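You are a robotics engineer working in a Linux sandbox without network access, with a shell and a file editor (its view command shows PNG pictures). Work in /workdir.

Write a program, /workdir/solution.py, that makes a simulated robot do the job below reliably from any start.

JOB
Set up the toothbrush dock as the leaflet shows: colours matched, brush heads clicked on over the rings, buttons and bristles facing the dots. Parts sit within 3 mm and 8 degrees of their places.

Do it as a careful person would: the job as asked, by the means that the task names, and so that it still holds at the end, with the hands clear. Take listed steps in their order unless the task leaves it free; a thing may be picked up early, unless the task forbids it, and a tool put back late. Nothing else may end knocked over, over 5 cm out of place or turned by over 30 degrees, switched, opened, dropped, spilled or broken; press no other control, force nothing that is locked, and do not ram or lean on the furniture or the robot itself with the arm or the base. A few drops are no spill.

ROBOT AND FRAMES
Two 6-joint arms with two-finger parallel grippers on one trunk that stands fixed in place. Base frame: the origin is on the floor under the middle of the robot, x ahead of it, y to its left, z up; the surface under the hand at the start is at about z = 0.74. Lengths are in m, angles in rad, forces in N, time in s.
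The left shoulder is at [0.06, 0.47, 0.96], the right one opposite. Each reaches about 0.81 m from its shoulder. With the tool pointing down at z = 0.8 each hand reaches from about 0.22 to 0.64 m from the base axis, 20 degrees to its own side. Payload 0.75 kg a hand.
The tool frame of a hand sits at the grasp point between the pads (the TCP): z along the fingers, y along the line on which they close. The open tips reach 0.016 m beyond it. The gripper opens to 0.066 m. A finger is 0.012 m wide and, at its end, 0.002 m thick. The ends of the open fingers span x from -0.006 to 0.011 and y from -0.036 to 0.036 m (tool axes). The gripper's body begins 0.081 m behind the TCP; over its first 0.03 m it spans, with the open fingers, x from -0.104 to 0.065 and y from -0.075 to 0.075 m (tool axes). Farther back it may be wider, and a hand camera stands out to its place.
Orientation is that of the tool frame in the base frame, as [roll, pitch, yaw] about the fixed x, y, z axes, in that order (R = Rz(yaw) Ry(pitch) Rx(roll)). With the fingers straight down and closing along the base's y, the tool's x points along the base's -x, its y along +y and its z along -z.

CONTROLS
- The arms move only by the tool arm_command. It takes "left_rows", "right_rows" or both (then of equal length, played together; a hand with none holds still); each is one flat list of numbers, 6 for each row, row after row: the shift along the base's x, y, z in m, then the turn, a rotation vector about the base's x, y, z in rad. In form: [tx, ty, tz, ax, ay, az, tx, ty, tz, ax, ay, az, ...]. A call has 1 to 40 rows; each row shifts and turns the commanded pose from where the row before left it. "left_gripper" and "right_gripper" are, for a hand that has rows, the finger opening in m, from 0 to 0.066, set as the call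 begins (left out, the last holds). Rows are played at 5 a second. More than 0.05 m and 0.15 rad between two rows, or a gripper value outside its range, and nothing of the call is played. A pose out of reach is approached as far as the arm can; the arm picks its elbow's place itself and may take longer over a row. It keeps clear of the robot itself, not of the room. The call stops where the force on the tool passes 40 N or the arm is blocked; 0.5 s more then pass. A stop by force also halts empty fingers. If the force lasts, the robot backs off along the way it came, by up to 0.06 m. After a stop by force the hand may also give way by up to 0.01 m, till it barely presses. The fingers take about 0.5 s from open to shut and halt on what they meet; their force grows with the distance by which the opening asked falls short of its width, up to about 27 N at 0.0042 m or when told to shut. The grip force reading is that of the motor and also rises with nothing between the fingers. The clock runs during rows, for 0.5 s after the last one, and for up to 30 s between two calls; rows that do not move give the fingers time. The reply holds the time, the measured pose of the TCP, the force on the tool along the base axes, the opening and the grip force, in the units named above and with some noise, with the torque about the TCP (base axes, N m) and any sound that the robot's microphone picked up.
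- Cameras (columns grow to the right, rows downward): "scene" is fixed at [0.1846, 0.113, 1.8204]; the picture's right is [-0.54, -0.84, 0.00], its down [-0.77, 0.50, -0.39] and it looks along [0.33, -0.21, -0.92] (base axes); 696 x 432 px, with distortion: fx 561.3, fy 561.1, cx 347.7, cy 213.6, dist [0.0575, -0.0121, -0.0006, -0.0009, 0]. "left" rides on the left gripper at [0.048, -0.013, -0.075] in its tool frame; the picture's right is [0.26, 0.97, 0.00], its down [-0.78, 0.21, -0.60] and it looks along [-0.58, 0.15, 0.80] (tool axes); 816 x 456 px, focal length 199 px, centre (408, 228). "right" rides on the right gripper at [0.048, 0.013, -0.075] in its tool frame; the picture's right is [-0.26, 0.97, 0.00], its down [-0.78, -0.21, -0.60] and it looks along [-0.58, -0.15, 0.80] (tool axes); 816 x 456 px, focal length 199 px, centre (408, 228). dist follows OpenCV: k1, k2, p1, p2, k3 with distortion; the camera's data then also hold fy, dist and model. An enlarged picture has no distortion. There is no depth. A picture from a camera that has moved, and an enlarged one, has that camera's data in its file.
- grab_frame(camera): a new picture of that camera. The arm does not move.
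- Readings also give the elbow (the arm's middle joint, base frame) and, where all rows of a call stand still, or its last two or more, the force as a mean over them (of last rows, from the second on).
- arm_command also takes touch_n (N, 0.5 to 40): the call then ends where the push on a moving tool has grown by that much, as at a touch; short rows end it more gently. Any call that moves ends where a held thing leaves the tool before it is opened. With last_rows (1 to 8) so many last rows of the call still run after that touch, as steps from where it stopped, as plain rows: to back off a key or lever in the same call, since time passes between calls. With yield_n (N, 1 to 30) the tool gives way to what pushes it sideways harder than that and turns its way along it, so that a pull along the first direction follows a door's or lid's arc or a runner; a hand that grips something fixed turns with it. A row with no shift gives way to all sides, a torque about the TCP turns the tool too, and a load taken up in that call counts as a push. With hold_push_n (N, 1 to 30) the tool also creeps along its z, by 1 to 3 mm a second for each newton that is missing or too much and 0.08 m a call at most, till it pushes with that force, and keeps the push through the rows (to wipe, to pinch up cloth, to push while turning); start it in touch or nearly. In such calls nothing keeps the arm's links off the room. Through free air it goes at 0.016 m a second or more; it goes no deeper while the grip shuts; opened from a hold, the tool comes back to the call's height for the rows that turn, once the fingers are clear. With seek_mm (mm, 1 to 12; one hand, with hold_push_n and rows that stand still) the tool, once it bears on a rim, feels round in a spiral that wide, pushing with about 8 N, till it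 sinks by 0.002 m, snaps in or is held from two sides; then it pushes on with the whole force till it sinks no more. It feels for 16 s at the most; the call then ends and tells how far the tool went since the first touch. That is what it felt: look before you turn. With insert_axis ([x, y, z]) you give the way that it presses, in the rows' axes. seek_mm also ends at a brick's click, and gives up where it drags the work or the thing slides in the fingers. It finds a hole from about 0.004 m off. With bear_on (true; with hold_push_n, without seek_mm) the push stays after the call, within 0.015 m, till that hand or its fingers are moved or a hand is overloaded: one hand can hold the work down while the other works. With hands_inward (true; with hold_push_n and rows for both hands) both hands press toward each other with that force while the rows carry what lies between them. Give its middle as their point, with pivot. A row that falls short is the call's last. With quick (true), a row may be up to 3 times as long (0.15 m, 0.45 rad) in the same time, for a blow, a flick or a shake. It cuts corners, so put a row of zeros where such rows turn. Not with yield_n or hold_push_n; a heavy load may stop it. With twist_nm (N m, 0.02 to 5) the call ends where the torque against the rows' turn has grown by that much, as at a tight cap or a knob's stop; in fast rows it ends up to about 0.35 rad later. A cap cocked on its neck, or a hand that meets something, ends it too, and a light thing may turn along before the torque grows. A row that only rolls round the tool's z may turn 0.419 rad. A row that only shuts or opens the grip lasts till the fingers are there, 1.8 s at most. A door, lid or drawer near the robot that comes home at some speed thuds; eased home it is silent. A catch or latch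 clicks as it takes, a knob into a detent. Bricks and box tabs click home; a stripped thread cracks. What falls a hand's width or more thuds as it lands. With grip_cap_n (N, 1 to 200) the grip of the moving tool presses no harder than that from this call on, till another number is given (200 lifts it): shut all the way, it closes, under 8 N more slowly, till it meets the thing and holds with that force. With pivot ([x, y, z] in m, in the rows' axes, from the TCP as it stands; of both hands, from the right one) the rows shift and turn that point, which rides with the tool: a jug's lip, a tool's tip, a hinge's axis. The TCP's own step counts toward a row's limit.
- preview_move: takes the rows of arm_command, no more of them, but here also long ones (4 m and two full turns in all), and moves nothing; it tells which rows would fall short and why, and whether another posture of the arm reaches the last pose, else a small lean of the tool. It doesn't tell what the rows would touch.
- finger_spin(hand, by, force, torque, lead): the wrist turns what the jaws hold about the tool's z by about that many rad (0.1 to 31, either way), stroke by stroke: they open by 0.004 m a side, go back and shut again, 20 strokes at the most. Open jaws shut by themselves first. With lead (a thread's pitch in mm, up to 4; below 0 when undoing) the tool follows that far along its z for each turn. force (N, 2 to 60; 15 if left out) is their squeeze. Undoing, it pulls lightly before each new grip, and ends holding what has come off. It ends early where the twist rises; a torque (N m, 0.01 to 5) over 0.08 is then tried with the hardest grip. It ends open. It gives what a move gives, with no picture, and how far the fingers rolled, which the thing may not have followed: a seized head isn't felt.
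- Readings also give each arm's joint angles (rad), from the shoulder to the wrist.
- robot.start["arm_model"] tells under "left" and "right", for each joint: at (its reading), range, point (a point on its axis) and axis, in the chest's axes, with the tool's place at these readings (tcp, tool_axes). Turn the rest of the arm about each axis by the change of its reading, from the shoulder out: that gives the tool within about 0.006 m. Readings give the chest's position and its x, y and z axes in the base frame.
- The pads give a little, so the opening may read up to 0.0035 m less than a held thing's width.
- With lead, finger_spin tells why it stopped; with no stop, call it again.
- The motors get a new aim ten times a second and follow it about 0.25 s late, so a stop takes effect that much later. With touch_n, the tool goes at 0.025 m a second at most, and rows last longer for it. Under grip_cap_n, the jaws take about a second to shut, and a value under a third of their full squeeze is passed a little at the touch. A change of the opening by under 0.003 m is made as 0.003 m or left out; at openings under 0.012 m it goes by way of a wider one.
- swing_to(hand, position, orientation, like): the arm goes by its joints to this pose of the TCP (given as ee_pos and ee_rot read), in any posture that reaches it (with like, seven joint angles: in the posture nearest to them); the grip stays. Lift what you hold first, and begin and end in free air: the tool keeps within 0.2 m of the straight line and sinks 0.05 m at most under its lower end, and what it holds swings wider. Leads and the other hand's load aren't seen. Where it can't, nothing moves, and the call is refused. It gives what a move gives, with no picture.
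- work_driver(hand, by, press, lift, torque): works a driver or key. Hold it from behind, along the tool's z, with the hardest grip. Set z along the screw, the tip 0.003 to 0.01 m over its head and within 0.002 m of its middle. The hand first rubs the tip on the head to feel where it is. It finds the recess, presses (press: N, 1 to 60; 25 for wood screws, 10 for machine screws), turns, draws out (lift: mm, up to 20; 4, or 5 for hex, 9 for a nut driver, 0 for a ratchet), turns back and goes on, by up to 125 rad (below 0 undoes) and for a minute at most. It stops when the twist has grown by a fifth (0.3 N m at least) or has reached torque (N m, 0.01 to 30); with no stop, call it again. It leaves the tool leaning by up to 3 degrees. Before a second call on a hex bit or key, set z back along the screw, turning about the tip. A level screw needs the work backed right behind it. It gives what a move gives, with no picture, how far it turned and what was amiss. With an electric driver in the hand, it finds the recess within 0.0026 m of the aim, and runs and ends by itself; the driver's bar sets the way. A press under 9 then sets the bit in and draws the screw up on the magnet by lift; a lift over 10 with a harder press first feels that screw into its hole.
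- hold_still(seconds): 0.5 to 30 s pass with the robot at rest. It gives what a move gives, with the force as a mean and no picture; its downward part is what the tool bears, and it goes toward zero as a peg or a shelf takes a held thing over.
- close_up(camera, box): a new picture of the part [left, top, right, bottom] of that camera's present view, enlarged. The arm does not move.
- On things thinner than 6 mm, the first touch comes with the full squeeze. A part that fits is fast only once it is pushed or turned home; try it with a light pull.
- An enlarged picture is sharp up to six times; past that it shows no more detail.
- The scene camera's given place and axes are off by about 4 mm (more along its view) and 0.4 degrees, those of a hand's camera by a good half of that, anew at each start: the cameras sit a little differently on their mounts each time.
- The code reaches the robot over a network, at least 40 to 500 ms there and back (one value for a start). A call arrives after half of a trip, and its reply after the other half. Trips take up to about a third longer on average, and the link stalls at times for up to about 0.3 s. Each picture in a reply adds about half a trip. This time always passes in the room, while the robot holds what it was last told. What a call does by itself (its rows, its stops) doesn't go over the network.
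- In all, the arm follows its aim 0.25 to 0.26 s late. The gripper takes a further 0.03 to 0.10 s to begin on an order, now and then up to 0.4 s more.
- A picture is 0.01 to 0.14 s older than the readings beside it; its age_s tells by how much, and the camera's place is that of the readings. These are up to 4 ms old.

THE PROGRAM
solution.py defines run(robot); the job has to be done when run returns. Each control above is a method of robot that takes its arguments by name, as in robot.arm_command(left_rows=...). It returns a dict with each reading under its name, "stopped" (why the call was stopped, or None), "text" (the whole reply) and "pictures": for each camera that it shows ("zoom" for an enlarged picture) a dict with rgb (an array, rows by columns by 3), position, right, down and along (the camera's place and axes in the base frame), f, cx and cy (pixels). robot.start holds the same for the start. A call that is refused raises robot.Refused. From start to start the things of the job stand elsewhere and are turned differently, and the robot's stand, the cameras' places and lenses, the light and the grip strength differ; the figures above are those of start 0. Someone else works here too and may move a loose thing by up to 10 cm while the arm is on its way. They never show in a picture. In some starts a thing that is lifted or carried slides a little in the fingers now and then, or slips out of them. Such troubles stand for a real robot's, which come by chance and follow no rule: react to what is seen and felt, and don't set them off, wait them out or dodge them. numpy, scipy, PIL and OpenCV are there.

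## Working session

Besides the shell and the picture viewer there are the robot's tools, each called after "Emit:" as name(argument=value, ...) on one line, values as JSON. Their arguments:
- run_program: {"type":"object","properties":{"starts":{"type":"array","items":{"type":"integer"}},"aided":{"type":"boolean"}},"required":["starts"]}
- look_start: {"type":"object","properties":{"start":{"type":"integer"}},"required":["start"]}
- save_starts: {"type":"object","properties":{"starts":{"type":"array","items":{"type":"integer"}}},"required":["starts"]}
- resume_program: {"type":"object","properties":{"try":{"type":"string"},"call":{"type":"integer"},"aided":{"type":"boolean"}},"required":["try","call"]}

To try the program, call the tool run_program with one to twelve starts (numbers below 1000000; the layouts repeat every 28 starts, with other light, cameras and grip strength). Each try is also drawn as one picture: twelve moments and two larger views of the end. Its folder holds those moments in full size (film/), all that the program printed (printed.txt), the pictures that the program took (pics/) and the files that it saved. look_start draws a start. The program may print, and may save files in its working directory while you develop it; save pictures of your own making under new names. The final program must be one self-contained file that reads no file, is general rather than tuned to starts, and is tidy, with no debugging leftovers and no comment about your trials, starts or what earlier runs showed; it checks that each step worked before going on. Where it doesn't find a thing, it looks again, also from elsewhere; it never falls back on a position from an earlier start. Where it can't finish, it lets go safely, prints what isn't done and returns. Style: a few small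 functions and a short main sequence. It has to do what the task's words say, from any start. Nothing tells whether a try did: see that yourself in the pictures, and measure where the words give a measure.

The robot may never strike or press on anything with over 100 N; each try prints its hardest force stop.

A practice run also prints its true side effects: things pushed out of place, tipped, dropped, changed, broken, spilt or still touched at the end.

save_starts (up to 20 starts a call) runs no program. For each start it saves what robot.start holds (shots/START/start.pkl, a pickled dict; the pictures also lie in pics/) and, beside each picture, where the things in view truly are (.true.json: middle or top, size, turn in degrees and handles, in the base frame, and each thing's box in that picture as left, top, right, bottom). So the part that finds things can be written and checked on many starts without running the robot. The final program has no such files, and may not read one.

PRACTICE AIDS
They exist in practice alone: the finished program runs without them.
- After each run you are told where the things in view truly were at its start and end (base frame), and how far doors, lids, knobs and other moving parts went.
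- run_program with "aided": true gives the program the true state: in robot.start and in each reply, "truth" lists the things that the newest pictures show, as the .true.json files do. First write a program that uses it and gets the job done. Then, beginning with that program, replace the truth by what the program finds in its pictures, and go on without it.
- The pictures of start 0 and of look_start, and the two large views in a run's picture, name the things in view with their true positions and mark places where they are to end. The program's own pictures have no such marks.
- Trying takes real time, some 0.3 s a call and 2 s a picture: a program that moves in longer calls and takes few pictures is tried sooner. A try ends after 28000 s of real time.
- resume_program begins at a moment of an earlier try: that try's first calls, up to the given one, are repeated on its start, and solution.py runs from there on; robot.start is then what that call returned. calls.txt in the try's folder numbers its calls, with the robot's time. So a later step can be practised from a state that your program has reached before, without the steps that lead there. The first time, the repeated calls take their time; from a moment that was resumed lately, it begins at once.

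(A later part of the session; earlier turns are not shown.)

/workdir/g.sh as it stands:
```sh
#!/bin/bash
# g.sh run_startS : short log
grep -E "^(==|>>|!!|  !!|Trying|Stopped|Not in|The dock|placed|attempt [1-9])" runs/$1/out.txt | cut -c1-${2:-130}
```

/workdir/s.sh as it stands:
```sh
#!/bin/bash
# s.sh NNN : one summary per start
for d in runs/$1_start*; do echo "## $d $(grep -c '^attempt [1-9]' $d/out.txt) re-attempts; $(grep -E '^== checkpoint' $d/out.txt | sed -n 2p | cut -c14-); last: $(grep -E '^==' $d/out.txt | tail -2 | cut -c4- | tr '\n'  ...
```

Emit:
run_program(starts=[141,143,144,145,147,148,149,152,157,161,165,167], aided=true)

```text
start 141: the program ran to its end; ended at 1134 s after 781 calls; force stops 0; side effects: none; picture: runs/049_start141/film.png
truly, at the start (base frame, m): toothbrush dock middle [0.475, -0.089, 0.761], turned -1.0 degrees; teal toothbrush handle middle [0.503, 0.268, 0.82], turned -94.0 degrees; teal marker ring middle [0.353, -0.318, 0.744], turned -164.0 degrees; pink toothbrush handle middle [0.566, 0.153, 0.82], turned -94.0 degrees; pink marker ring middle [0.561, -0.358, 0.749], turned -68.0 degrees; blue toothbrush handle middle [0.496, 0.158, 0.82], turned -94.0 degrees; blue marker ring middle [0.525, -0.227, 0.744], turned -141.0 degrees; yellow toothbrush handle middle [0.573, 0.263, 0.82], turned -94.0 degrees; yellow marker ring middle [0.349, -0.425, 0.744], turned -149.0 degrees; rinse beaker middle [0.638, -0.224, 0.781], turned 121.0 degrees; sand timer middle [0.43, 0.296, 0.785], turned 29.0 degrees; brush head middle [0.518, -0.299, 0.785], turned -90.0 degrees; brush head middle [0.518, -0.343, 0.785], turned -90.0 degrees; brush head middle [0.518, -0.387, 0.785], turned -90.0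 degrees; brush head middle [0.518, -0.431, 0.785], turned -90.0 degrees; brush head tray middle [0.515, -0.365, 0.749], turned -90.0 degrees
truly, at the end (base frame, m): toothbrush dock middle [0.475, -0.089, 0.761], turned -1.0 degrees; teal toothbrush handle middle [0.389, -0.081, 0.837], turned -2.0 degrees; teal marker ring middle [0.389, -0.081, 0.891], turned -59.0 degrees; pink toothbrush handle middle [0.433, -0.082, 0.837], turned -2.0 degrees; pink marker ring middle [0.432, -0.082, 0.891], turned -172.0 degrees; blue toothbrush handle middle [0.477, -0.083, 0.837], turned -2.0 degrees; blue marker ring middle [0.477, -0.083, 0.891], turned -66.0 degrees; yellow toothbrush handle middle [0.521, -0.084, 0.837], turned -1.0 degrees; yellow marker ring middle [0.521, -0.084, 0.891], turned 142.0 degrees; rinse beaker middle [0.585, -0.092, 0.803], turned 163.0 degrees; sand timer middle [0.349, -0.08, 0.802], turned -109.0 degrees; brush head middle [0.521, -0.086, 0.935], turned -3.0 degrees; brush head middle [0.477, -0.085, 0.935], turned -2.0 degrees; brush head middle [0.433, -0.084, 0.935], turned -2.0 degrees; brush head middle [0.389, -0.083, 0.935], turned -2.0 degrees; brush head tray middle [0.516, -0.363, 0.749], turned -90.0 degrees

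start 143: the program ran to its end; ended at 1531 s after 784 calls; force stops 0; side effects: none; picture: runs/049_start143/film.png
truly, at the start (base frame, m): toothbrush dock middle [0.447, -0.095, 0.761], turned -7.0 degrees; teal toothbrush handle middle [0.427, 0.335, 0.82], turned -87.0 degrees; teal marker ring middle [0.639, -0.491, 0.744], turned -81.0 degrees; pink toothbrush handle middle [0.504, 0.229, 0.82], turned -87.0 degrees; pink marker ring middle [0.295, -0.422, 0.744], turned -124.0 degrees; blue toothbrush handle middle [0.434, 0.225, 0.82], turned -87.0 degrees; blue marker ring middle [0.327, -0.266, 0.744], turned -148.0 degrees; yellow toothbrush handle middle [0.497, 0.339, 0.82], turned -87.0 degrees; yellow marker ring middle [0.43, -0.451, 0.749], turned 12.0 degrees; rinse beaker middle [0.549, -0.305, 0.786], turned 98.0 degrees; sand timer middle [0.318, 0.121, 0.78], turned -66.0 degrees; brush head middle [0.468, -0.299, 0.785], turned -90.0 degrees; brush head middle [0.468, -0.343, 0.785], turned -90.0 degrees; brush head middle [0.468, -0.387, 0.785], turned -90.0 degrees; brush head middle [0.468, -0.431, 0.785], turned -90.0 degrees; brush head tray middle [0.465, -0.365, 0.749], turned -90.0 degrees
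truly, at the end (base frame, m): toothbrush dock middle [0.447, -0.095, 0.761], turned -7.0 degrees; teal toothbrush handle middle [0.362, -0.078, 0.837], turned -7.0 degrees; teal marker ring middle [0.362, -0.079, 0.891], turned -56.0 degrees; pink toothbrush handle middle [0.406, -0.083, 0.837], turned -7.0 degrees; pink marker ring middle [0.406, -0.083, 0.891], turned 137.0 degrees; blue toothbrush handle middle [0.449, -0.089, 0.837], turned -6.0 degrees; blue marker ring middle [0.449, -0.089, 0.891], turned 85.0 degrees; yellow toothbrush handle middle [0.493, -0.094, 0.837], turned -7.0 degrees; yellow marker ring middle [0.493, -0.095, 0.891], turned -40.0 degrees; rinse beaker middle [0.556, -0.108, 0.803], turned 93.0 degrees; sand timer middle [0.322, -0.073, 0.802], turned -164.0 degrees; brush head middle [0.493, -0.096, 0.935], turned -8.0 degrees; brush head middle [0.449, -0.091, 0.935], turned -8.0 degrees; brush head middle [0.405, -0.086, 0.935], turned -7.0 degrees; brush head middle [0.362, -0.08, 0.935], turned -8.0 degrees; brush head tray middle [0.467, -0.365, 0.749], turned -90.0 degrees

start 144: the program ran to its end; ended at 1235 s after 880 calls; force stops 0; side effects: none; picture: runs/049_start144/film.png
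truly, at the start (base frame, m): toothbrush dock middle [0.448, -0.036, 0.761], turned -157.0 degrees; teal toothbrush handle middle [0.434, 0.287, 0.82], turned -87.0 degrees; teal marker ring middle [0.517, -0.412, 0.749], turned 159.0 degrees; pink toothbrush handle middle [0.51, 0.181, 0.82], turned -87.0 degrees; pink marker ring middle [0.292, -0.53, 0.744], turned -61.0 degrees; blue toothbrush handle middle [0.44, 0.177, 0.82], turned -87.0 degrees; blue marker ring middle [0.401, -0.267, 0.744], turned 20.0 degrees; yellow toothbrush handle middle [0.504, 0.291, 0.82], turned -87.0 degrees; yellow marker ring middle [0.309, -0.275, 0.744], turned -45.0 degrees; rinse beaker middle [0.632, -0.319, 0.781], turned 64.0 degrees; sand timer middle [0.333, 0.168, 0.785], turned 36.0 degrees; brush head middle [0.468, -0.349, 0.785], turned -90.0 degrees; brush head middle [0.468, -0.393, 0.785], turned -90.0 degrees; brush head middle [0.468, -0.437, 0.785], turned -90.0 degrees; brush head middle [0.468, -0.481, 0.785], turned -90.0 degrees; brush head tray middle [0.465, -0.415, 0.749], turned -90.0 degrees
truly, at the end (base frame, m): toothbrush dock middle [0.448, -0.036, 0.761], turned -157.0 degrees; teal toothbrush handle middle [0.53, -0.008, 0.837], turned -156.0 degrees; teal marker ring middle [0.53, -0.008, 0.891], turned 64.0 degrees; pink toothbrush handle middle [0.489, -0.025, 0.837], turned -157.0 degrees; pink marker ring middle [0.489, -0.025, 0.891], turned 90.0 degrees; blue toothbrush handle middle [0.449, -0.042, 0.837], turned -156.0 degrees; blue marker ring middle [0.449, -0.042, 0.891], turned 162.0 degrees; yellow toothbrush handle middle [0.408, -0.059, 0.837], turned -157.0 degrees; yellow marker ring middle [0.408, -0.06, 0.891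], turned 84.0 degrees; rinse beaker middle [0.632, -0.319, 0.781], turned 64.0 degrees; sand timer middle [0.333, 0.167, 0.785], turned 36.0 degrees; brush head middle [0.489, -0.023, 0.935], turned -158.0 degrees; brush head middle [0.574, -0.143, 0.746], turned -23.0 degrees; brush head middle [0.529, -0.006, 0.935], turned -159.0 degrees; brush head middle [0.449, -0.04, 0.935], turned -158.0 degrees; brush head tray middle [0.464, -0.416, 0.749], turned -90.0 degrees

start 145: the program ran to its end; ended at 1568 s after 1058 calls; force stops 0; side effects: none; picture: runs/049_start145/film.png
truly, at the start (base frame, m): toothbrush dock middle [0.424, -0.039, 0.761], turned 177.0 degrees; teal toothbrush handle middle [0.409, 0.28, 0.82], turned -64.0 degrees; teal marker ring middle [0.449, -0.501, 0.744], turned -87.0 degrees; pink toothbrush handle middle [0.52, 0.211, 0.82], turned -64.0 degrees; pink marker ring middle [0.395, -0.499, 0.744], turned 50.0 degrees; blue toothbrush handle middle [0.457, 0.181, 0.82], turned -64.0 degrees; blue marker ring middle [0.322, -0.159, 0.744], turned 1.0 degrees; yellow toothbrush handle middle [0.472, 0.31, 0.82], turned -64.0 degrees; yellow marker ring middle [0.614, -0.478, 0.744], turned 14.0 degrees; rinse beaker middle [0.636, -0.402, 0.781], turned -2.0 degrees; sand timer middle [0.345, 0.152, 0.785], turned 172.0 degrees; brush head middle [0.45, -0.293, 0.785], turned -91.0 degrees; brush head middle [0.449, -0.337, 0.785], turned -91.0 degrees; brush head middle [0.449, -0.381, 0.785], turned -91.0 degrees; brush head middle [0.448, -0.425, 0.785], turned -91.0 degrees; brush head tray middle [0.446, -0.359, 0.749], turned -91.0 degrees
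truly, at the end (base frame, m): toothbrush dock middle [0.423, -0.038, 0.761], turned 178.0 degrees; teal toothbrush handle middle [0.509, -0.048, 0.837], turned 177.0 degrees; teal marker ring middle [0.508, -0.048, 0.891], turned -164.0 degrees; pink toothbrush handle middle [0.465, -0.046, 0.837], turned 177.0 degrees; pink marker ring middle [0.465, -0.046, 0.891], turned -42.0 degrees; blue toothbrush handle middle [0.421, -0.044, 0.837], turned 177.0 degrees; blue marker ring middle [0.421, -0.044, 0.891], turned -131.0 degrees; yellow toothbrush handle middle [0.377, -0.042, 0.837], turned 177.0 degrees; yellow marker ring middle [0.377, -0.042, 0.891], turned 42.0 degrees; rinse beaker middle [0.636, -0.402, 0.781], turned -2.0 degrees; sand timer middle [0.376, -0.315, 0.785], turned 160.0 degrees; brush head middle [0.377, -0.039, 0.935], turned 178.0 degrees; brush head middle [0.421, -0.042, 0.935], turned 179.0 degrees; brush head middle [0.465, -0.044, 0.935], turned 178.0 degrees; brush head middle [0.509, -0.046, 0.935], turned 178.0 degrees; brush head tray middle [0.446, -0.357, 0.749], turned -90.0 degrees

start 147: the program ran to its end; ended at 1288 s after 776 calls; force stops 0; side effects: none; picture: runs/049_start147/film.png
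truly, at the start (base frame, m): toothbrush dock middle [0.472, -0.016, 0.761], turned 36.0 degrees; teal toothbrush handle middle [0.458, 0.319, 0.82], turned -91.0 degrees; teal marker ring middle [0.504, -0.403, 0.749], turned -100.0 degrees; pink toothbrush handle middle [0.527, 0.209, 0.82], turned -90.0 degrees; pink marker ring middle [0.547, -0.432, 0.749], turned -14.0 degrees; blue toothbrush handle middle [0.457, 0.209, 0.82], turned -90.0 degrees; blue marker ring middle [0.513, -0.231, 0.744], turned 124.0 degrees; yellow toothbrush handle middle [0.528, 0.319, 0.82], turned -91.0 degrees; yellow marker ring middle [0.433, -0.398, 0.749], turned -35.0 degrees; rinse beaker middle [0.636, -0.342, 0.781], turned -91.0 degrees; sand timer middle [0.356, 0.098, 0.75], turned 157.0 degrees; brush head middle [0.468, -0.299, 0.785], turned -90.0 degrees; brush head middle [0.468, -0.343, 0.785], turned -90.0 degrees; brush head middle [0.468, -0.387, 0.785], turned -90.0 degrees; brush head middle [0.468, -0.431, 0.785], turned -90.0 degrees; brush head tray middle [0.465, -0.365, 0.749], turned -90.0 degrees
truly, at the end (base frame, m): toothbrush dock middle [0.472, -0.016, 0.761], turned 36.0 degrees; teal toothbrush handle middle [0.399, -0.062, 0.837], turned 36.0 degrees; teal marker ring middle [0.399, -0.062, 0.891], turned 165.0 degrees; pink toothbrush handle middle [0.435, -0.036, 0.837], turned 36.0 degrees; pink marker ring middle [0.434, -0.036, 0.891], turned -53.0 degrees; blue toothbrush handle middle [0.47, -0.01, 0.837], turned 36.0 degrees; blue marker ring middle [0.471, -0.011, 0.891], turned -139.0 degrees; yellow toothbrush handle middle [0.506, 0.016, 0.837], turned 36.0 degrees; yellow marker ring middle [0.506, 0.016, 0.891], turned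 58.0 degrees; rinse beaker middle [0.561, 0.049, 0.803], turned 26.0 degrees; sand timer middle [0.367, -0.085, 0.802], turned 92.0 degrees; brush head middle [0.507, 0.014, 0.935], turned 36.0 degrees; brush head middle [0.472, -0.012, 0.935], turned 38.0 degrees; brush head middle [0.436, -0.038, 0.936], turned 38.0 degrees; brush head middle [0.4, -0.064, 0.935], turned 36.0 degrees; brush head tray middle [0.467, -0.365, 0.749], turned -90.0 degrees

start 148: the program ran to its end; ended at 943 s after 684 calls; force stops 0; side effects: none; picture: runs/049_start148/film.png
truly, at the start (base frame, m): toothbrush dock middle [0.495, 0.061, 0.761], turned 3.0 degrees; teal toothbrush handle middle [0.458, 0.301, 0.82], turned -86.0 degrees; teal marker ring middle [0.384, -0.39, 0.749], turned -178.0 degrees; pink toothbrush handle middle [0.536, 0.196, 0.82], turned -86.0 degrees; pink marker ring middle [0.312, -0.385, 0.744], turned 7.0 degrees; blue toothbrush handle middle [0.466, 0.191, 0.82], turned -86.0 degrees; blue marker ring middle [0.529, -0.236, 0.744], turned 110.0 degrees; yellow toothbrush handle middle [0.528, 0.306, 0.82], turned -86.0 degrees; yellow marker ring middle [0.428, -0.431, 0.749], turned 37.0 degrees; rinse beaker middle [0.569, -0.407, 0.786], turned -47.0 degrees; sand timer middle [0.429, 0.258, 0.785], turned 30.0 degrees; brush head middle [0.472, -0.305, 0.785], turned -91.0 degrees; brush head middle [0.471, -0.349, 0.785], turned -91.0 degrees; brush head middle [0.471, -0.393, 0.785], turned -91.0 degrees; brush head middle [0.47, -0.437, 0.785], turned -91.0 degrees; brush head tray middle [0.468, -0.371, 0.749], turned -91.0 degrees
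truly, at the end (base frame, m): toothbrush dock middle [0.462, 0.018, 0.761], turned 1.0 degrees; teal toothbrush handle middle [0.376, 0.023, 0.837], turned 1.0 degrees; teal marker ring middle [0.376, 0.023, 0.891], turned -44.0 degrees; pink toothbrush handle middle [0.42, 0.023, 0.837], turned 1.0 degrees; pink marker ring middle [0.42, 0.024, 0.891], turned 134.0 degrees; blue toothbrush handle middle [0.464, 0.024, 0.837], turned 1.0 degrees; blue marker ring middle [0.465, 0.024, 0.891], turned -174.0 degrees; yellow toothbrush handle middle [0.508, 0.025, 0.837], turned 1.0 degrees; yellow marker ring middle [0.508, 0.025, 0.891], turned 1.0 degrees; rinse beaker middle [0.572, 0.021, 0.803], turned -41.0 degrees; sand timer middle [0.336, 0.022, 0.802], turned -44.0 degrees; brush head middle [0.508, 0.023, 0.935], turned 1.0 degrees; brush head middle [0.464, 0.022, 0.935], turned -2.0 degrees; brush head middle [0.42, 0.021, 0.935], turned -1.0 degrees; brush head middle [0.376, 0.021, 0.935], turned -1.0 degrees; brush head tray middle [0.47, -0.371, 0.749], turned -91.0 degrees

start 149: the program ran to its end; ended at 1146 s after 834 calls; force stops 0; side effects: none; picture: runs/049_start149/film.png
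truly, at the start (base frame, m): toothbrush dock middle [0.458, -0.053, 0.761], turned 15.0 degrees; teal toothbrush handle middle [0.459, 0.327, 0.82], turned -94.0 degrees; teal marker ring middle [0.403, -0.386, 0.749], turned 92.0 degrees; pink toothbrush handle middle [0.52, 0.212, 0.82], turned -94.0 degrees; pink marker ring middle [0.544, -0.428, 0.749], turned -47.0 degrees; blue toothbrush handle middle [0.451, 0.218, 0.82], turned -94.0 degrees; blue marker ring middle [0.404, -0.271, 0.749], turned 148.0 degrees; yellow toothbrush handle middle [0.529, 0.322, 0.82], turned -94.0 degrees; yellow marker ring middle [0.425, -0.427, 0.749], turned 80.0 degrees; rinse beaker middle [0.586, -0.326, 0.786], turned 163.0 degrees; sand timer middle [0.451, 0.13, 0.78], turned 12.0 degrees; brush head middle [0.51, -0.299, 0.785], turned -92.0 degrees; brush head middle [0.509, -0.343, 0.785], turned -92.0 degrees; brush head middle [0.508, -0.387, 0.785], turned -92.0 degrees; brush head middle [0.507, -0.431, 0.785], turned -92.0 degrees; brush head tray middle [0.505, -0.365, 0.749], turned -92.0 degrees
truly, at the end (base frame, m): toothbrush dock middle [0.458, -0.053, 0.761], turned 15.0 degrees; teal toothbrush handle middle [0.373, -0.069, 0.837], turned 15.0 degrees; teal marker ring middle [0.373, -0.07, 0.891], turned 112.0 degrees; pink toothbrush handle middle [0.416, -0.058, 0.837], turned 16.0 degrees; pink marker ring middle [0.416, -0.058, 0.891], turned -151.0 degrees; blue toothbrush handle middle [0.458, -0.046, 0.837], turned 15.0 degrees; blue marker ring middle [0.458, -0.046, 0.891], turned 104.0 degrees; yellow toothbrush handle middle [0.501, -0.035, 0.837], turned 15.0 degrees; yellow marker ring middle [0.501, -0.035, 0.891], turned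 36.0 degrees; rinse beaker middle [0.564, -0.024, 0.803], turned 179.0 degrees; sand timer middle [0.335, -0.08, 0.802], turned 117.0 degrees; brush head middle [0.501, -0.037, 0.935], turned 18.0 degrees; brush head middle [0.459, -0.048, 0.935], turned 15.0 degrees; brush head middle [0.416, -0.06, 0.935], turned 15.0 degrees; brush head middle [0.374, -0.072, 0.936], turned 14.0 degrees; brush head tray middle [0.507, -0.363, 0.749], turned -92.0 degrees

start 152: the program ran to its end; ended at 1852 s after 1197 calls; force stops 0; side effects: none; picture: runs/049_start152/film.png
truly, at the start (base frame, m): toothbrush dock middle [0.554, -0.098, 0.761], turned 49.0 degrees; teal toothbrush handle middle [0.52, 0.27, 0.82], turned -90.0 degrees; teal marker ring middle [0.475, -0.401, 0.749], turned 49.0 degrees; pink toothbrush handle middle [0.59, 0.16, 0.82], turned -90.0 degrees; pink marker ring middle [0.445, -0.547, 0.744], turned -158.0 degrees; blue toothbrush handle middle [0.52, 0.16, 0.82], turned -90.0 degrees; blue marker ring middle [0.37, -0.195, 0.744], turned -178.0 degrees; yellow toothbrush handle middle [0.59, 0.27, 0.82], turned -90.0 degrees; yellow marker ring middle [0.462, -0.467, 0.749], turned 146.0 degrees; rinse beaker middle [0.59, -0.386, 0.786], turned -68.0 degrees; sand timer middle [0.341, 0.169, 0.78], turned -155.0 degrees; brush head middle [0.506, -0.343, 0.785], turned -88.0 degrees; brush head middle [0.507, -0.387, 0.785], turned -88.0 degrees; brush head middle [0.509, -0.431, 0.785], turned -88.0 degrees; brush head middle [0.51, -0.475, 0.785], turned -88.0 degrees; handle tray middle [0.515, 0.215, 0.748], turned -90.0 degrees
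truly, at the end (base frame, m): toothbrush dock middle [0.554, -0.098, 0.761], turned 49.0 degrees; teal toothbrush handle middle [0.493, -0.16, 0.837], turned 47.0 degrees; teal marker ring middle [0.493, -0.159, 0.891], turned 101.0 degrees; pink toothbrush handle middle [0.522, -0.126, 0.837], turned 50.0 degrees; pink marker ring middle [0.521, -0.126, 0.891], turned 103.0 degrees; blue toothbrush handle middle [0.551, -0.093, 0.837], turned 52.0 degrees; blue marker ring middle [0.551, -0.093, 0.891], turned -55.0 degrees; yellow toothbrush handle middle [0.579, -0.059, 0.837], turned 49.0 degrees; yellow marker ring middle [0.579, -0.06, 0.891], turned 119.0 degrees; rinse beaker middle [0.626, -0.015, 0.803], turned 69.0 degrees; sand timer middle [0.467, -0.19, 0.802], turned -154.0 degrees; brush head middle [0.581, -0.061, 0.936], turned 47.0 degrees; brush head middle [0.552, -0.094, 0.935], turned 46.0 degrees; brush head middle [0.524, -0.127, 0.935], turned 52.0 degrees; brush head middle [0.495, -0.161, 0.935], turned 50.0 degrees; brush head tray middle [0.511, -0.409, 0.749], turned -88.0 degrees

start 157: the program ran to its end; ended at 1187 s after 831 calls; force stops 0; side effects: none; picture: runs/049_start157/film.png
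truly, at the start (base frame, m): toothbrush dock middle [0.454, -0.063, 0.761], turned -175.0 degrees; teal toothbrush handle middle [0.455, 0.254, 0.82], turned -105.0 degrees; teal marker ring middle [0.522, -0.424, 0.749], turned -84.0 degrees; pink toothbrush handle middle [0.494, 0.129, 0.82], turned -105.0 degrees; pink marker ring middle [0.503, -0.5, 0.744], turned 128.0 degrees; blue toothbrush handle middle [0.426, 0.147, 0.82], turned -105.0 degrees; blue marker ring middle [0.363, -0.318, 0.749], turned 158.0 degrees; yellow toothbrush handle middle [0.523, 0.235, 0.82], turned -105.0 degrees; yellow marker ring middle [0.306, -0.244, 0.744], turned -90.0 degrees; rinse beaker middle [0.631, -0.355, 0.781], turned -100.0 degrees; sand timer middle [0.412, 0.298, 0.785], turned 10.0 degrees; brush head middle [0.468, -0.299, 0.785], turned -90.0 degrees; brush head middle [0.468, -0.343, 0.785], turned -90.0 degrees; brush head middle [0.468, -0.387, 0.785], turned -90.0 degrees; brush head middle [0.468, -0.431, 0.785], turned -90.0 degrees; brush head tray middle [0.465, -0.365, 0.749], turned -90.0 degrees
truly, at the end (base frame, m): toothbrush dock middle [0.424, -0.082, 0.761], turned 175.0 degrees; teal toothbrush handle middle [0.509, -0.096, 0.837], turned 174.0 degrees; teal marker ring middle [0.509, -0.096, 0.891], turned -139.0 degrees; pink toothbrush handle middle [0.465, -0.092, 0.837], turned 174.0 degrees; pink marker ring middle [0.465, -0.092, 0.891], turned 77.0 degrees; blue toothbrush handle middle [0.422, -0.087, 0.837], turned 175.0 degrees; blue marker ring middle [0.421, -0.087, 0.891], turned 18.0 degrees; yellow toothbrush handle middle [0.378, -0.083, 0.837], turned 176.0 degrees; rinse beaker middle [0.314, -0.071, 0.803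], turned -155.0 degrees; sand timer middle [0.549, -0.099, 0.802], turned -56.0 degrees; brush head middle [0.378, -0.081, 0.935], turned 176.0 degrees; brush head middle [0.422, -0.085, 0.935], turned 172.0 degrees; brush head middle [0.466, -0.089, 0.935], turned 174.0 degrees; brush head middle [0.509, -0.094, 0.935], turned 174.0 degrees; brush head tray middle [0.471, -0.36, 0.749], turned -91.0 degrees; handle tray middle [0.436, 0.202, 0.748], turned -105.0 degrees

start 161: the program ran to its end; ended at 1297 s after 869 calls; force stops 0; side effects: none; picture: runs/049_start161/film.png
truly, at the start (base frame, m): toothbrush dock middle [0.473, 0.147, 0.761], turned 109.0 degrees; teal toothbrush handle middle [0.457, 0.512, 0.82], turned -85.0 degrees; teal marker ring middle [0.383, -0.3, 0.744], turned 128.0 degrees; pink toothbrush handle middle [0.536, 0.408, 0.82], turned -85.0 degrees; pink marker ring middle [0.533, -0.241, 0.749], turned -34.0 degrees; blue toothbrush handle middle [0.467, 0.402, 0.82], turned -85.0 degrees; blue marker ring middle [0.493, -0.037, 0.744], turned 12.0 degrees; yellow toothbrush handle middle [0.526, 0.518, 0.82], turned -85.0 degrees; yellow marker ring middle [0.301, -0.106, 0.744], turned -100.0 degrees; rinse beaker middle [0.545, -0.165, 0.786], turned -90.0 degrees; sand timer middle [0.482, 0.601, 0.78], turned -92.0 degrees; brush head middle [0.468, -0.099, 0.785], turned -90.0 degrees; brush head middle [0.468, -0.143, 0.785], turned -90.0 degrees; brush head middle [0.468, -0.187, 0.785], turned -90.0 degrees; brush head middle [0.468, -0.231, 0.785], turned -90.0 degrees; brush head tray middle [0.465, -0.165, 0.749], turned -90.0 degrees
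truly, at the end (base frame, m): toothbrush dock middle [0.473, 0.147, 0.761], turned 109.0 degrees; teal toothbrush handle middle [0.495, 0.064, 0.837], turned 108.0 degrees; teal marker ring middle [0.495, 0.064, 0.891], turned 43.0 degrees; pink toothbrush handle middle [0.481, 0.106, 0.837], turned 108.0 degrees; pink marker ring middle [0.481, 0.106, 0.891], turned -67.0 degrees; blue toothbrush handle middle [0.467, 0.147, 0.837], turned 109.0 degrees; blue marker ring middle [0.466, 0.147, 0.891], turned -101.0 degrees; yellow toothbrush handle middle [0.452, 0.189, 0.837], turned 108.0 degrees; yellow marker ring middle [0.452, 0.188, 0.891], turned -81.0 degrees; rinse beaker middle [0.438, 0.251, 0.803], turned -170.0 degrees; sand timer middle [0.508, 0.026, 0.802], turned -152.0 degrees; brush head middle [0.497, 0.065, 0.935], turned 111.0 degrees; brush head middle [0.483, 0.106, 0.935], turned 108.0 degrees; brush head middle [0.469, 0.148, 0.935], turned 108.0 degrees; brush head middle [0.454, 0.189, 0.935], turned 109.0 degrees; handle tray middle [0.457, 0.456, 0.748], turned -85.0 degrees

start 165: the program ran to its end; ended at 1059 s after 783 calls; force stops 0; side effects: none; picture: runs/049_start165/film.png
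truly, at the start (base frame, m): toothbrush dock middle [0.448, 0.028, 0.761], turned -1.0 degrees; teal toothbrush handle middle [0.455, 0.331, 0.82], turned -90.0 degrees; teal marker ring middle [0.301, -0.301, 0.744], turned 168.0 degrees; pink toothbrush handle middle [0.526, 0.221, 0.82], turned -90.0 degrees; pink marker ring middle [0.46, -0.509, 0.744], turned -170.0 degrees; blue toothbrush handle middle [0.456, 0.221, 0.82], turned -90.0 degrees; blue marker ring middle [0.466, -0.242, 0.744], turned -46.0 degrees; yellow marker ring middle [0.311, -0.345, 0.744], turned -169.0 degrees; rinse beaker middle [0.596, -0.202, 0.781], turned 159.0 degrees; sand timer middle [0.43, 0.137, 0.78], turned -31.0 degrees; brush head middle [0.468, -0.299, 0.785], turned -90.0 degrees; brush head middle [0.468, -0.343, 0.785], turned -90.0 degrees; brush head middle [0.468, -0.387, 0.785], turned -90.0 degrees; brush head middle [0.468, -0.431, 0.785], turned -90.0 degrees; brush head tray middle [0.465, -0.365, 0.749], turned -90.0 degrees; handle tray middle [0.45, 0.276, 0.748], turned -90.0 degrees
truly, at the end (base frame, m): toothbrush dock middle [0.448, 0.028, 0.761], turned -1.0 degrees; teal toothbrush handle middle [0.363, 0.035, 0.837], turned 1.0 degrees; teal marker ring middle [0.363, 0.035, 0.891], turned -58.0 degrees; pink toothbrush handle middle [0.406, 0.035, 0.837], turned -2.0 degrees; blue toothbrush handle middle [0.451, 0.034, 0.837], turned -1.0 degrees; blue marker ring middle [0.451, 0.034, 0.891], turned 105.0 degrees; yellow toothbrush handle middle [0.494, 0.034, 0.837], turned 0.0 degrees; rinse beaker middle [0.559, 0.027, 0.803], turned -114.0 degrees; sand timer middle [0.323, 0.036, 0.802], turned 132.0 degrees; brush head middle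 [0.494, 0.031, 0.935], turned 0.0 degrees; brush head tray middle [0.468, -0.362, 0.749], turned -90.0 degrees; handle tray middle [0.45, 0.276, 0.748], turned -89.0 degrees; blue pyjama top middle [0.643, 0.579, 0.776], its own corners (two of the hem, then the upper outer ends) [[0.564, 0.575, 0.745], [0.636, 0.583, 0.745], [0.692, 0.481, 0.745], [0.588, 0.656, 0.745]], the middle of its top edge [0.727, 0.556, 0.749], 20% lying open; wash tub middle [0.64, 0.57, 0.785], turned -90.0 degrees

start 167: the program ran to its end; ended at 924 s after 685 calls; force stops 0; side effects: none; picture: runs/049_start167/film.png
truly, at the start (base frame, m): toothbrush dock middle [0.424, -0.041, 0.761], turned -137.0 degrees; teal toothbrush handle middle [0.429, 0.311, 0.82], turned -78.0 degrees; teal marker ring middle [0.556, -0.453, 0.749], turned -153.0 degrees; pink toothbrush handle middle [0.52, 0.217, 0.82], turned -78.0 degrees; pink marker ring middle [0.416, -0.5, 0.744], turned 35.0 degrees; blue toothbrush handle middle [0.451, 0.203, 0.82], turned -78.0 degrees; blue marker ring middle [0.48, -0.237, 0.744], turned 98.0 degrees; yellow toothbrush handle middle [0.498, 0.325, 0.82], turned -78.0 degrees; yellow marker ring middle [0.434, -0.336, 0.749], turned 130.0 degrees; rinse beaker middle [0.634, -0.192, 0.781], turned 41.0 degrees; sand timer middle [0.427, 0.254, 0.785], turned 30.0 degrees; brush head middle [0.468, -0.299, 0.785], turned -90.0 degrees; brush head middle [0.468, -0.343, 0.785], turned -90.0 degrees; brush head middle [0.468, -0.387, 0.785], turned -90.0 degrees; brush head middle [0.468, -0.431, 0.785], turned -90.0 degrees; brush head tray middle [0.465, -0.365, 0.749], turned -90.0 degrees
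truly, at the end (base frame, m): toothbrush dock middle [0.424, -0.041, 0.761], turned -137.0 degrees; teal toothbrush handle middle [0.491, 0.013, 0.837], turned -137.0 degrees; teal marker ring middle [0.492, 0.013, 0.891], turned -17.0 degrees; pink toothbrush handle middle [0.459, -0.017, 0.837], turned -137.0 degrees; pink marker ring middle [0.459, -0.017, 0.891], turned -37.0 degrees; blue toothbrush handle middle [0.427, -0.047, 0.837], turned -138.0 degrees; blue marker ring middle [0.426, -0.047, 0.891], turned -137.0 degrees; yellow toothbrush handle middle [0.394, -0.077, 0.837], turned -137.0 degrees; yellow marker ring middle [0.394, -0.077, 0.891], turned -157.0 degrees; rinse beaker middle [0.343, -0.116, 0.803], turned -13.0 degrees; sand timer middle [0.521, 0.04, 0.802], turned -153.0 degrees; brush head middle [0.393, -0.075, 0.935], turned -138.0 degrees; brush head middle [0.425, -0.045, 0.935], turned -141.0 degrees; brush head middle [0.458, -0.016, 0.935], turned -138.0 degrees; brush head middle [0.49, 0.014, 0.935], turned -138.0 degrees; brush head tray middle [0.465, -0.366, 0.749], turned -90.0 degrees
```

```bash
cd /workdir; ./s.sh 049 8
```

```text
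## runs/049_start141 2 re-attempts;  103 survey 376; last: checkpoint 780 timer 2161 END  The dock is set up. 
## runs/049_start143 1 re-attempts;  159 survey 685; last: checkpoint 783 timer 2460 END  The dock is set up. 
## runs/049_start144 12 re-attempts;  99 survey 326; last: checkpoint 800 blue brush head 1980 END  Stopped: too many tries Not in place: yellow brush head, beaker, timer 
      1 Trying again: the blue handle has slid in the fingers
      1 Trying again: the head faces another way
      1   !! c538 right ['heard: thud'] None
      1 Trying again: the head is not where it was
      1 Trying again: the head does not go in
     10 Trying again: the head is not where it was
      1 Trying again: the fingers did not get round the head
      4 Trying again: the head is not where it was
## runs/049_start145 4 re-attempts;  127 survey 461; last: checkpoint 659 yellow brush head 1715 END  Stopped: too many tries Not in place: beaker, timer 
## runs/049_start147 2 re-attempts;  107 survey 484; last: checkpoint 775 timer 2446 END  The dock is set up. 
      1 Trying again: the beaker is not where it was
## runs/049_start148 1 re-attempts;  91 survey 299; last: checkpoint 683 timer 1706 END  The dock is set up. 
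      1 >> drag 1000.0277777777778 5.686267248413885 left [ 2.  6. 22.] [ -28.7  -16.6    0.    -0.     0.  -261.8] lean 20
      1 Trying again: the dock is not where it was
## runs/049_start149 9 re-attempts;  97 survey 355; last: checkpoint 833 timer 2141 END  The dock is set up. 
## runs/049_start152 3 re-attempts;  417 survey 918; last: checkpoint 1196 beaker 3011 END  The dock is set up. 
      3 Trying again: the head has turned in the fingers
      1 Trying again: the head does not sit right
## runs/049_start157 1 re-attempts;  116 survey 333; last: checkpoint 830 beaker 2180 END  The dock is set up. 
      1 >> drag 51.937702392023006 4.288688761155475 right [ 2.  6. 22.] [ -31.8  -15.4    0.     0.     0.  -261.8] lean 20
      1 Trying again: the fingers did not get round the pink handle
## runs/049_start161 1 re-attempts;  109 survey 455; last: checkpoint 868 timer 2456 END  The dock is set up. 
      1 Trying again: the yellow handle has slid in the fingers
## runs/049_start165 6 re-attempts;  140 survey 435; last: checkpoint 782 timer 1854 END  The dock is set up. 
## runs/049_start167 2 re-attempts;  92 survey 301; last: checkpoint 684 beaker 1857 END  The dock is set up. 
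```

```bash
cd /workdir && ./g.sh 049_start144 150 | sed -n '/checkpoint.*yellow ring/,$p' | uniq -c | head -80; echo; ./g.sh 049_start145 150 | tail -42 | cut -c1-120
```

```text
      1 == checkpoint 446 yellow ring 1121
      1 >> teal brush head right 4.9 teal brush head [ 2.2  2.2 21.1] lean 40
      1 Trying again: the head faces another way
      1 >> teal brush head right 13.4 teal brush head [ 3.  -0.8 21.1] lean 40
      1   !! c489 right ['heard: snap'] None
      1 placed head teal brush head 0.84 [  1.8  -0.1  -0.2 -12.4   2.9 -35.4]
      1 == checkpoint 495 teal brush head 1319
      1 >> pink brush head right 5.0 pink brush head [ 4.5  4.5 19.3] lean 20
      1   !! c538 right ['heard: thud'] None
      1 Trying again: the head is not where it was
      1 >> pink brush head right 3.3 pink brush head [ 1.   1.  21.5] lean 30
      1 attempt 1 head [-1.6  1.7 15.5 21.7 -1.3 -6.3]
      1 attempt 2 head [ -0.1   0.7  15.2  14.3  11.7 -12.7]
      1 attempt 3 head [-1.8  1.1 15.5 20.3  4.6 -4.5]
      1 attempt 4 head [ -1.2  -0.4  15.3  25.6 -10.4  -1.7]
      1 attempt 5 head [-0.2 -0.7 15.5 -2.3 10.8 -3.2]
      1 attempt 6 head [-1.8  2.1 15.7  0.2 12.4  5. ]
      1 Trying again: the head does not go in
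      1 attempt 1 head [-1.2  0.1 15.6 -5.1 12.6 -9.2]
      1 attempt 2 head [ -0.9   0.9  15.3  26.6 -18.5 -16.1]
      1 attempt 3 head [  1.    1.8   7.9 -15.7  23.1  -0.3]
      1   !! c730 right ['heard: snap'] None
      1 placed head pink brush head 0.73 [ 1.7  2.5 -1.9 -2.1  8.3 -0.1]
      1 == checkpoint 736 pink brush head 1845
      1 >> blue brush head right 5.2 blue brush head [-0.9  0.5 21.6] lean 15
      1 Trying again: the head is not where it was
      1 >> blue brush head right 3.1 blue brush head [-0.7 -0.7 21.6] lean 15
      1 attempt 1 head [ -0.2   0.1   5.4  21.8 -17.  -11.8]
      1   !! c794 right ['heard: snap'] None
      1 placed head blue brush head 0.73 [ 0.   0.5 -1.5 12.   6.4 -0.6]
      1 == checkpoint 800 blue brush head 1980
      1 >> yellow brush head right 1005.4 yellow brush head [ 4.5  1.2 48.5] lean 50
      1 >> askew right 1005.4 2.0640334686947664e-17 0.009000000000000001
      1 Trying again: the head is not where it was
      1 >> yellow brush head right 1005.5 yellow brush head [ 4.5  1.2 48.5] lean 50
      1 >> askew right 1005.5 -4.2997706558482634e-16 0.009000000000000001
      1 Trying again: the head is not where it was
      1 >> yellow brush head right 1004.9 yellow brush head [ 4.5  1.2 48.5] lean 50
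      1 >> askew right 1004.9 1.996491663425599e-16 0.009000000000000001
      1 Trying again: the head is not where it was
      1 >> yellow brush head right 1004.9 yellow brush head [ 4.5  1.2 48.5] lean 50
      1 >> askew right 1004.9 2.901336204582883e-17 0.009000000000000001
      1 Trying again: the head is not where it was
      1 >> yellow brush head right 1005.2 yellow brush head [ 4.5  1.2 48.5] lean 50
      1 >> askew right 1005.2 -1.1785450531518882e-16 0.009000000000000001
      1 Trying again: the head is not where it was
      1 >> yellow brush head right 1005.2 yellow brush head [ 4.5  1.2 48.5] lean 50
      1 >> askew right 1005.2 -3.507315609465996e-17 0.009000000000000001
      1 Trying again: the head is not where it was
      1 >> yellow brush head right 1005.0 yellow brush head [ 4.5  1.2 48.5] lean 50
      1 >> askew right 1005.0 2.531970739156643e-18 0.009000000000000001
      1 Trying again: the head is not where it was
      1 >> yellow brush head right 1005.0 yellow brush head [ 4.5  1.2 48.5] lean 50
      1 >> askew right 1005.0 -6.511745864735559e-17 0.009000000000000001
      1 Trying again: the head is not where it was
      1 >> yellow brush head right 1004.9 yellow brush head [ 4.5  1.2 48.5] lean 50
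      1 >> askew right 1004.9 -6.6771305076300355e-18 0.009000000000000001
      1 Trying again: the head is not where it was
      1 >> yellow brush head right 9.8 yellow brush head [ 7.5  2.  45.7] lean 75
      1 Trying again: the fingers did not get round the head
      1 >> yellow brush head right 1005.7 yellow brush head [ 4.5  1.2 48.5] lean 50
      1 >> askew right 1005.7 7.317748606663738e-17 0.009000000000000001
      1 Trying again: the head is not where it was
      1 >> yellow brush head right 1005.0 yellow brush head [ 4.5  1.2 48.5] lean 50
      1 >> askew right 1005.0 -5.731638885928759e-17 0.009000000000000001
      1 Trying again: the head is not where it was
      1 >> yellow brush head right 1004.9 yellow brush head [ 4.5  1.2 48.5] lean 50
      1 >> askew right 1004.9 -7.487640260032859e-17 0.009000000000000001
      1 Trying again: the head is not where it was
      1 >> yellow brush head right 1005.0 yellow brush head [ 4.5  1.2 48.5] lean 50
      1 >> askew right 1005.0 2.9283614290282005e-18 0.009000000000000001
      1 Trying again: the head is not where it was
      1 Stopped: too many tries
      1 Not in place: yellow brush head, beaker, timer
      1 == END

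  !! c567 right ['heard: snap'] None
placed head pink brush head 0.66 [ 0.5  0.8 -1.   1.2  4.6  0.3]
== checkpoint 573 pink brush head 1510
>> blue brush head right 2.2 blue brush head [-0.5 -0.9 21.6] lean 15
  !! c610 right ['heard: snap'] None
placed head blue brush head 0.72 [-0.3 -0.2 -0.6  0.3 -1.  34.9]
== checkpoint 616 blue brush head 1614
>> yellow brush head right 2.2 yellow brush head [-0.5 -0.9 21.6] lean 15
  !! c653 right ['heard: snap'] None
placed head yellow brush head 0.67 [ 1.3  1.1 -1.7 -2.5  0.3 -0. ]
== checkpoint 659 yellow brush head 1715
>> timer right 15.0 timer [-3.8 -3.8 80.8] lean 62
placed timer spot 0.85 [ 2.1 -1.3 -0.2 49.6 48.9  0.3]
>> timer right 13.0 timer [ 5.2  1.4 80.8] lean 62
placed timer spot 0.81 [ 3.2 -1.3  0.1 48.7 50.8  0.4]
>> timer right 13.0 timer [-5.2  1.4 80.8] lean 62
placed timer spot 0.84 [ 0.9 -1.5  0.1 49.2 48.8  0.9]
>> timer right 13.0 timer [ 3.8 -3.8 80.8] lean 62
placed timer spot 0.83 [ 2.2 -1.7 -0.1 47.  52.   0.5]
>> timer right 13.0 timer [-1.4  5.2 80.8] lean 62
placed timer spot 0.76 [ 1.2 -1.9 -0.2 51.4 46.5  0.5]
>> timer right 13.0 timer [-1.4 -5.2 80.8] lean 62
placed timer spot 0.85 [ 1.9 -1.1 -0.  47.2 49.7  0.3]
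>> timer right 13.0 timer [ 3.8  3.8 80.8] lean 62
placed timer spot 0.84 [ 1.3 -1.5  0.  48.1 47.8  0.5]
>> timer right 13.0 timer [-5.2 -1.4 80.8] lean 62
placed timer spot 0.84 [ 1.8 -1.  -0.1 48.2 50.6  0.8]
>> timer right 13.0 timer [ 5.2 -1.4 80.8] lean 62
placed timer spot 0.85 [ 1.7 -2.4  0.  48.5 53.3  0.6]
>> timer right 13.0 timer [-3.8  3.8 80.8] lean 62
placed timer spot 0.82 [ 1.5 -0.9  0.4 37.8 51.8  0. ]
>> timer right 13.0 timer [-0.  -5.4 80.8] lean 62
placed timer spot 0.85 [ 1.4 -0.7  0.1 49.2 50.8  0.5]
>> timer right 12.9 timer [ 2.7  4.7 80.8] lean 62
placed timer spot 0.83 [ 3.7 -1.9 -0.3 48.7 49.5  0.6]
>> timer right 13.0 timer [-4.7 -2.7 80.8] lean 62
placed timer spot 0.83 [ 3.5 -1.7 -0.  48.7 48.9  0.6]
>> timer right 13.0 timer [ 5.4 -0.  80.8] lean 62
placed timer spot 0.82 [ 0.3 -0.4  0.4 35.5 48.6  0.1]
Stopped: too many tries
Not in place: beaker, timer
== END
```

```bash
cd /workdir && grep -A62 "checkpoint 659" runs/049_start145/out.txt | cut -c1-150; grep -n "timer" runs/049_start145/out.txt | head -5 | cut -c1-170
```

```text
== checkpoint 659 yellow brush head 1715
>> timer right 15.0 timer [-3.8 -3.8 80.8] lean 62
  t243 c661 timer 0.66 [-0.6  1.1 -1.2 -0.  -1.1  0.2] z2.3 TRUE [ 5.1 -1.3  1.4] dyaw 172.1 tilt 0
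  t244 c663 timer 0.74 [  0.3   0.3  -1.3  12.6 -16.3   0.1] z2.2 TRUE [ 5.5 -1.1  2.7] dyaw 172.1 tilt 0
  t245 c665 timer 0.69 [-0.6 -0.7  0.9 -6.1  6.5  0.2] z1.9 TRUE [ 5.8 -0.7  1.8] dyaw 172.1 tilt 0
pick miss [-0.4 -0.6  1.7]
pick miss [-0.7 -0.1  0.1]
width 18.5 20.0
  t246 c669 timer 0.83 [ -0.3   0.1   1.3  47.7 -66.   -0.5] z1.9 TRUE [8.2 0.7 1.3] dyaw 171.5 tilt 1
  > 25.5 spot
  t247 c672 timer 0.76 [ 0.1  0.1 -0.   3.9 -3.1 -0. ] z1.9 TRUE [0.5 2.1 1.2] dyaw 171.8 tilt 6
  h 10.0 [-2.3 -0.1  9.4  2.2  6.4  2.4] [-4.9, -0.3, 2.3]
  t248 c675 timer 0.77 [ 0.  -0.1 -0.  -1.1  2.9 -0. ] z1.9 TRUE [-0.3  1.8  1.3] dyaw 171.8 tilt 6
  h 8.7 [-0.  -0.2  8.8  0.1  4.6  4.1] [-5.2, -0.9, 1.1]
  h 5.5 [ 0.4 -0.3  5.1 -0.4  9.3  3.1] [-3.7, -0.2, 1.4]
  h 2.3 [0.5 0.1 2.7 2.3 8.2 5.9] [-0.4, -0.5, 1.2]
  h -0.9 [1.1 0.1 0.1 3.3 4.6 2.9] [2.7, -1.7, 4.7]
  h -4.1 [1.1 0.  0.  3.7 4.2 3.1] [0.2, -1.4, 7.1]
  h -7.3 [ 1.2  0.2 -0.1  6.7  4.2 -0.3] [2.3, -1.8, 12.1]
  t249 c682 timer 0.72 [-0.  -0.   0.  -0.3 -0.3  0. ] z1.9 TRUE [-0.6  2.3  1.8] dyaw 172.0 tilt 6
attempt 0 timer [ 1.3 -0.1 -0.5  6.7  7.8 -0.7]
  t250 c686 timer 0.85 [ 2.1 -1.3 -0.2 49.6 48.9  0.3] z2.3 TRUE [-0.1  1.3  0.5] dyaw 172.0 tilt 0
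placed timer spot 0.85 [ 2.1 -1.3 -0.2 49.6 48.9  0.3]
>> timer right 13.0 timer [ 5.2  1.4 80.8] lean 62
  t251 c689 timer 0.66 [  0.1   1.9  -0.2  -8.9 -34.7  -2.8] z2.3 TRUE [ 1.2 -1.   0.7] dyaw 172.1 tilt 0
  t252 c691 timer 0.63 [-0.  -1.4 -0.8 -9.5 -3.8 -0.5] z2.2 TRUE [1.3 0.  1.4] dyaw 172.1 tilt 0
  t253 c693 timer 0.74 [ -0.2  -0.1   0.  -23.1  -2.8  -0.2] z1.9 TRUE [ 1.7 -0.8  1.4] dyaw 172.1 tilt 0
pick miss [-1.2  2.6  1.4]
pick miss [-0.3  2.7  0.1]
pick miss [-1.   0.2  0.4]
width 18.5 20.0
  t254 c698 timer 0.87 [ -1.3  -1.1   0.6 -85.4   8.   -0. ] z1.9 TRUE [ 1.5 -2.5  1. ] dyaw 172.1 tilt 1
  > 33.7 spot
  t255 c701 timer 0.83 [ -1.1  -0.7  -0.1 -11.2   9.   -0. ] z1.8 TRUE [0.6 1.  1.7] dyaw 176.5 tilt 5
  h 10.0 [-0.7  0.  10.4  1.7  6.9 -1.4] [-4.3, -0.5, 0.8]
  t256 c704 timer 0.85 [ 0.  -0.   0.   0.1 -0.9 -0.1] z1.8 TRUE [0.9 0.9 1.1] dyaw 176.1 tilt 4
  h 8.7 [ 0.1  0.3  9.3  1.8  6.  -1.5] [-5.2, -0.8, 1.2]
  h 5.5 [ 0.1  0.5  5.3  2.9  7.8 -0.6] [-4.2, -0.3, 1.8]
  h 2.3 [ 0.1  0.6  2.6  4.4  9.2 -0.5] [-5.1, -0.6, 1.5]
  h -0.9 [ 0.3  0.6 -0.4  3.1  7.8  0.6] [-5.3, 0.6, 2.4]
  h -4.1 [ 0.6  0.5 -0.6  3.1  7.8  0.6] [-7.0, -1.3, 10.1]
  h -7.3 [ 0.9  0.6 -0.6  5.3  8.5 -2.1] [-6.9, -2.2, 13.4]
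  t257 c711 timer 0.82 [-0.  -0.  -0.  -0.3  0.8  0. ] z1.8 TRUE [0.2 0.9 2.1] dyaw 176.2 tilt 4
attempt 0 timer [ 1.3  0.3 -0.9  4.9 12.4 -2.9]
  t258 c715 timer 0.81 [ 3.2 -1.3  0.1 48.7 50.8  0.4] z2.4 TRUE [-0.3  1.3  0.3] dyaw 176.0 tilt 0
placed timer spot 0.81 [ 3.2 -1.3  0.1 48.7 50.8  0.4]
>> timer right 13.0 timer [-5.2  1.4 80.8] lean 62
  t259 c718 timer 0.73 [  0.2   1.8  -0.7 -12.7 -38.8   1. ] z2.3 TRUE [ 1.1 -1.   0.9] dyaw 175.9 tilt 0
  t260 c720 timer 0.70 [ -0.   -2.9  -2.1 -33.4  -5.8  -0.2] z2.2 TRUE [1.3 0.6 3. ] dyaw 175.9 tilt 0
  t261 c722 timer 0.73 [-0.2  1.9  1.6 -5.6 -0.3 -0.1] z1.9 TRUE [ 1.6 -1.5  1.4] dyaw 175.9 tilt 0
pick miss [-2.3  1.4  1.9]
pick miss [0.1 0.8 0.5]
width 18.5 20.0
  t262 c726 timer 0.87 [ -0.6  -0.8   0.6 -84.7   1.8  -0.3] z1.9 TRUE [ 1.2 -4.2  0.9] dyaw 175.7 tilt 0
  > 43.2 spot
  t263 c729 timer 0.78 [-0.  -0.  -0.   0.6  0.3 -0.1] z1.9 TRUE [0.5 2.  1.6] dyaw 175.9 tilt 5
  h 10.0 [-1.   0.4 10.1  2.7  9.4  1.5] [-5.3, -1.2, 2.2]
  t264 c732 timer 0.80 [ 0.  -0.1  0.  -0.4  0.7 -0. ] z1.9 TRUE [-0.   0.9  1.4] dyaw 176.0 tilt 5
  h 8.7 [ 0.5 -0.1  7.9  3.7 11.5  0.4] [-4.5, -0.5, 2.0]
  h 5.5 [ 2.7  0.   6.3  4.4 -1.7 -0.7] [1.2, -0.3, 0.8]
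  h 2.3 [ 0.9 -0.3  2.9  2.2  2.  -2.8] [0.7, 0.0, 2.0]
  h -0.9 [ 0.3 -0.3 -0.2  2.6  4.5 -2.3] [0.3, -0.4, 1.4]
  h -4.1 [ 0.2 -0.3 -0.4  2.6  4.5 -2.2] [-0.4, -1.8, 8.4]
60:  t045 c100 timer OK 86/101/101 col 0.35 z5.6 at [340.5 152.1 746. ] yaw -0 tilt 1 lead 71 TRUE [ 4.6 -0.5 -0.7] dyaw 172.2 tilt 0
570:>> timer right 15.0 timer [-3.8 -3.8 80.8] lean 62
571:  t243 c661 timer 0.66 [-0.6  1.1 -1.2 -0.  -1.1  0.2] z2.3 TRUE [ 5.1 -1.3  1.4] dyaw 172.1 tilt 0
572:  t244 c663 timer 0.74 [  0.3   0.3  -1.3  12.6 -16.3   0.1] z2.2 TRUE [ 5.5 -1.1  2.7] dyaw 172.1 tilt 0
573:  t245 c665 timer 0.69 [-0.6 -0.7  0.9 -6.1  6.5  0.2] z1.9 TRUE [ 5.8 -0.7  1.8] dyaw 172.1 tilt 0
```

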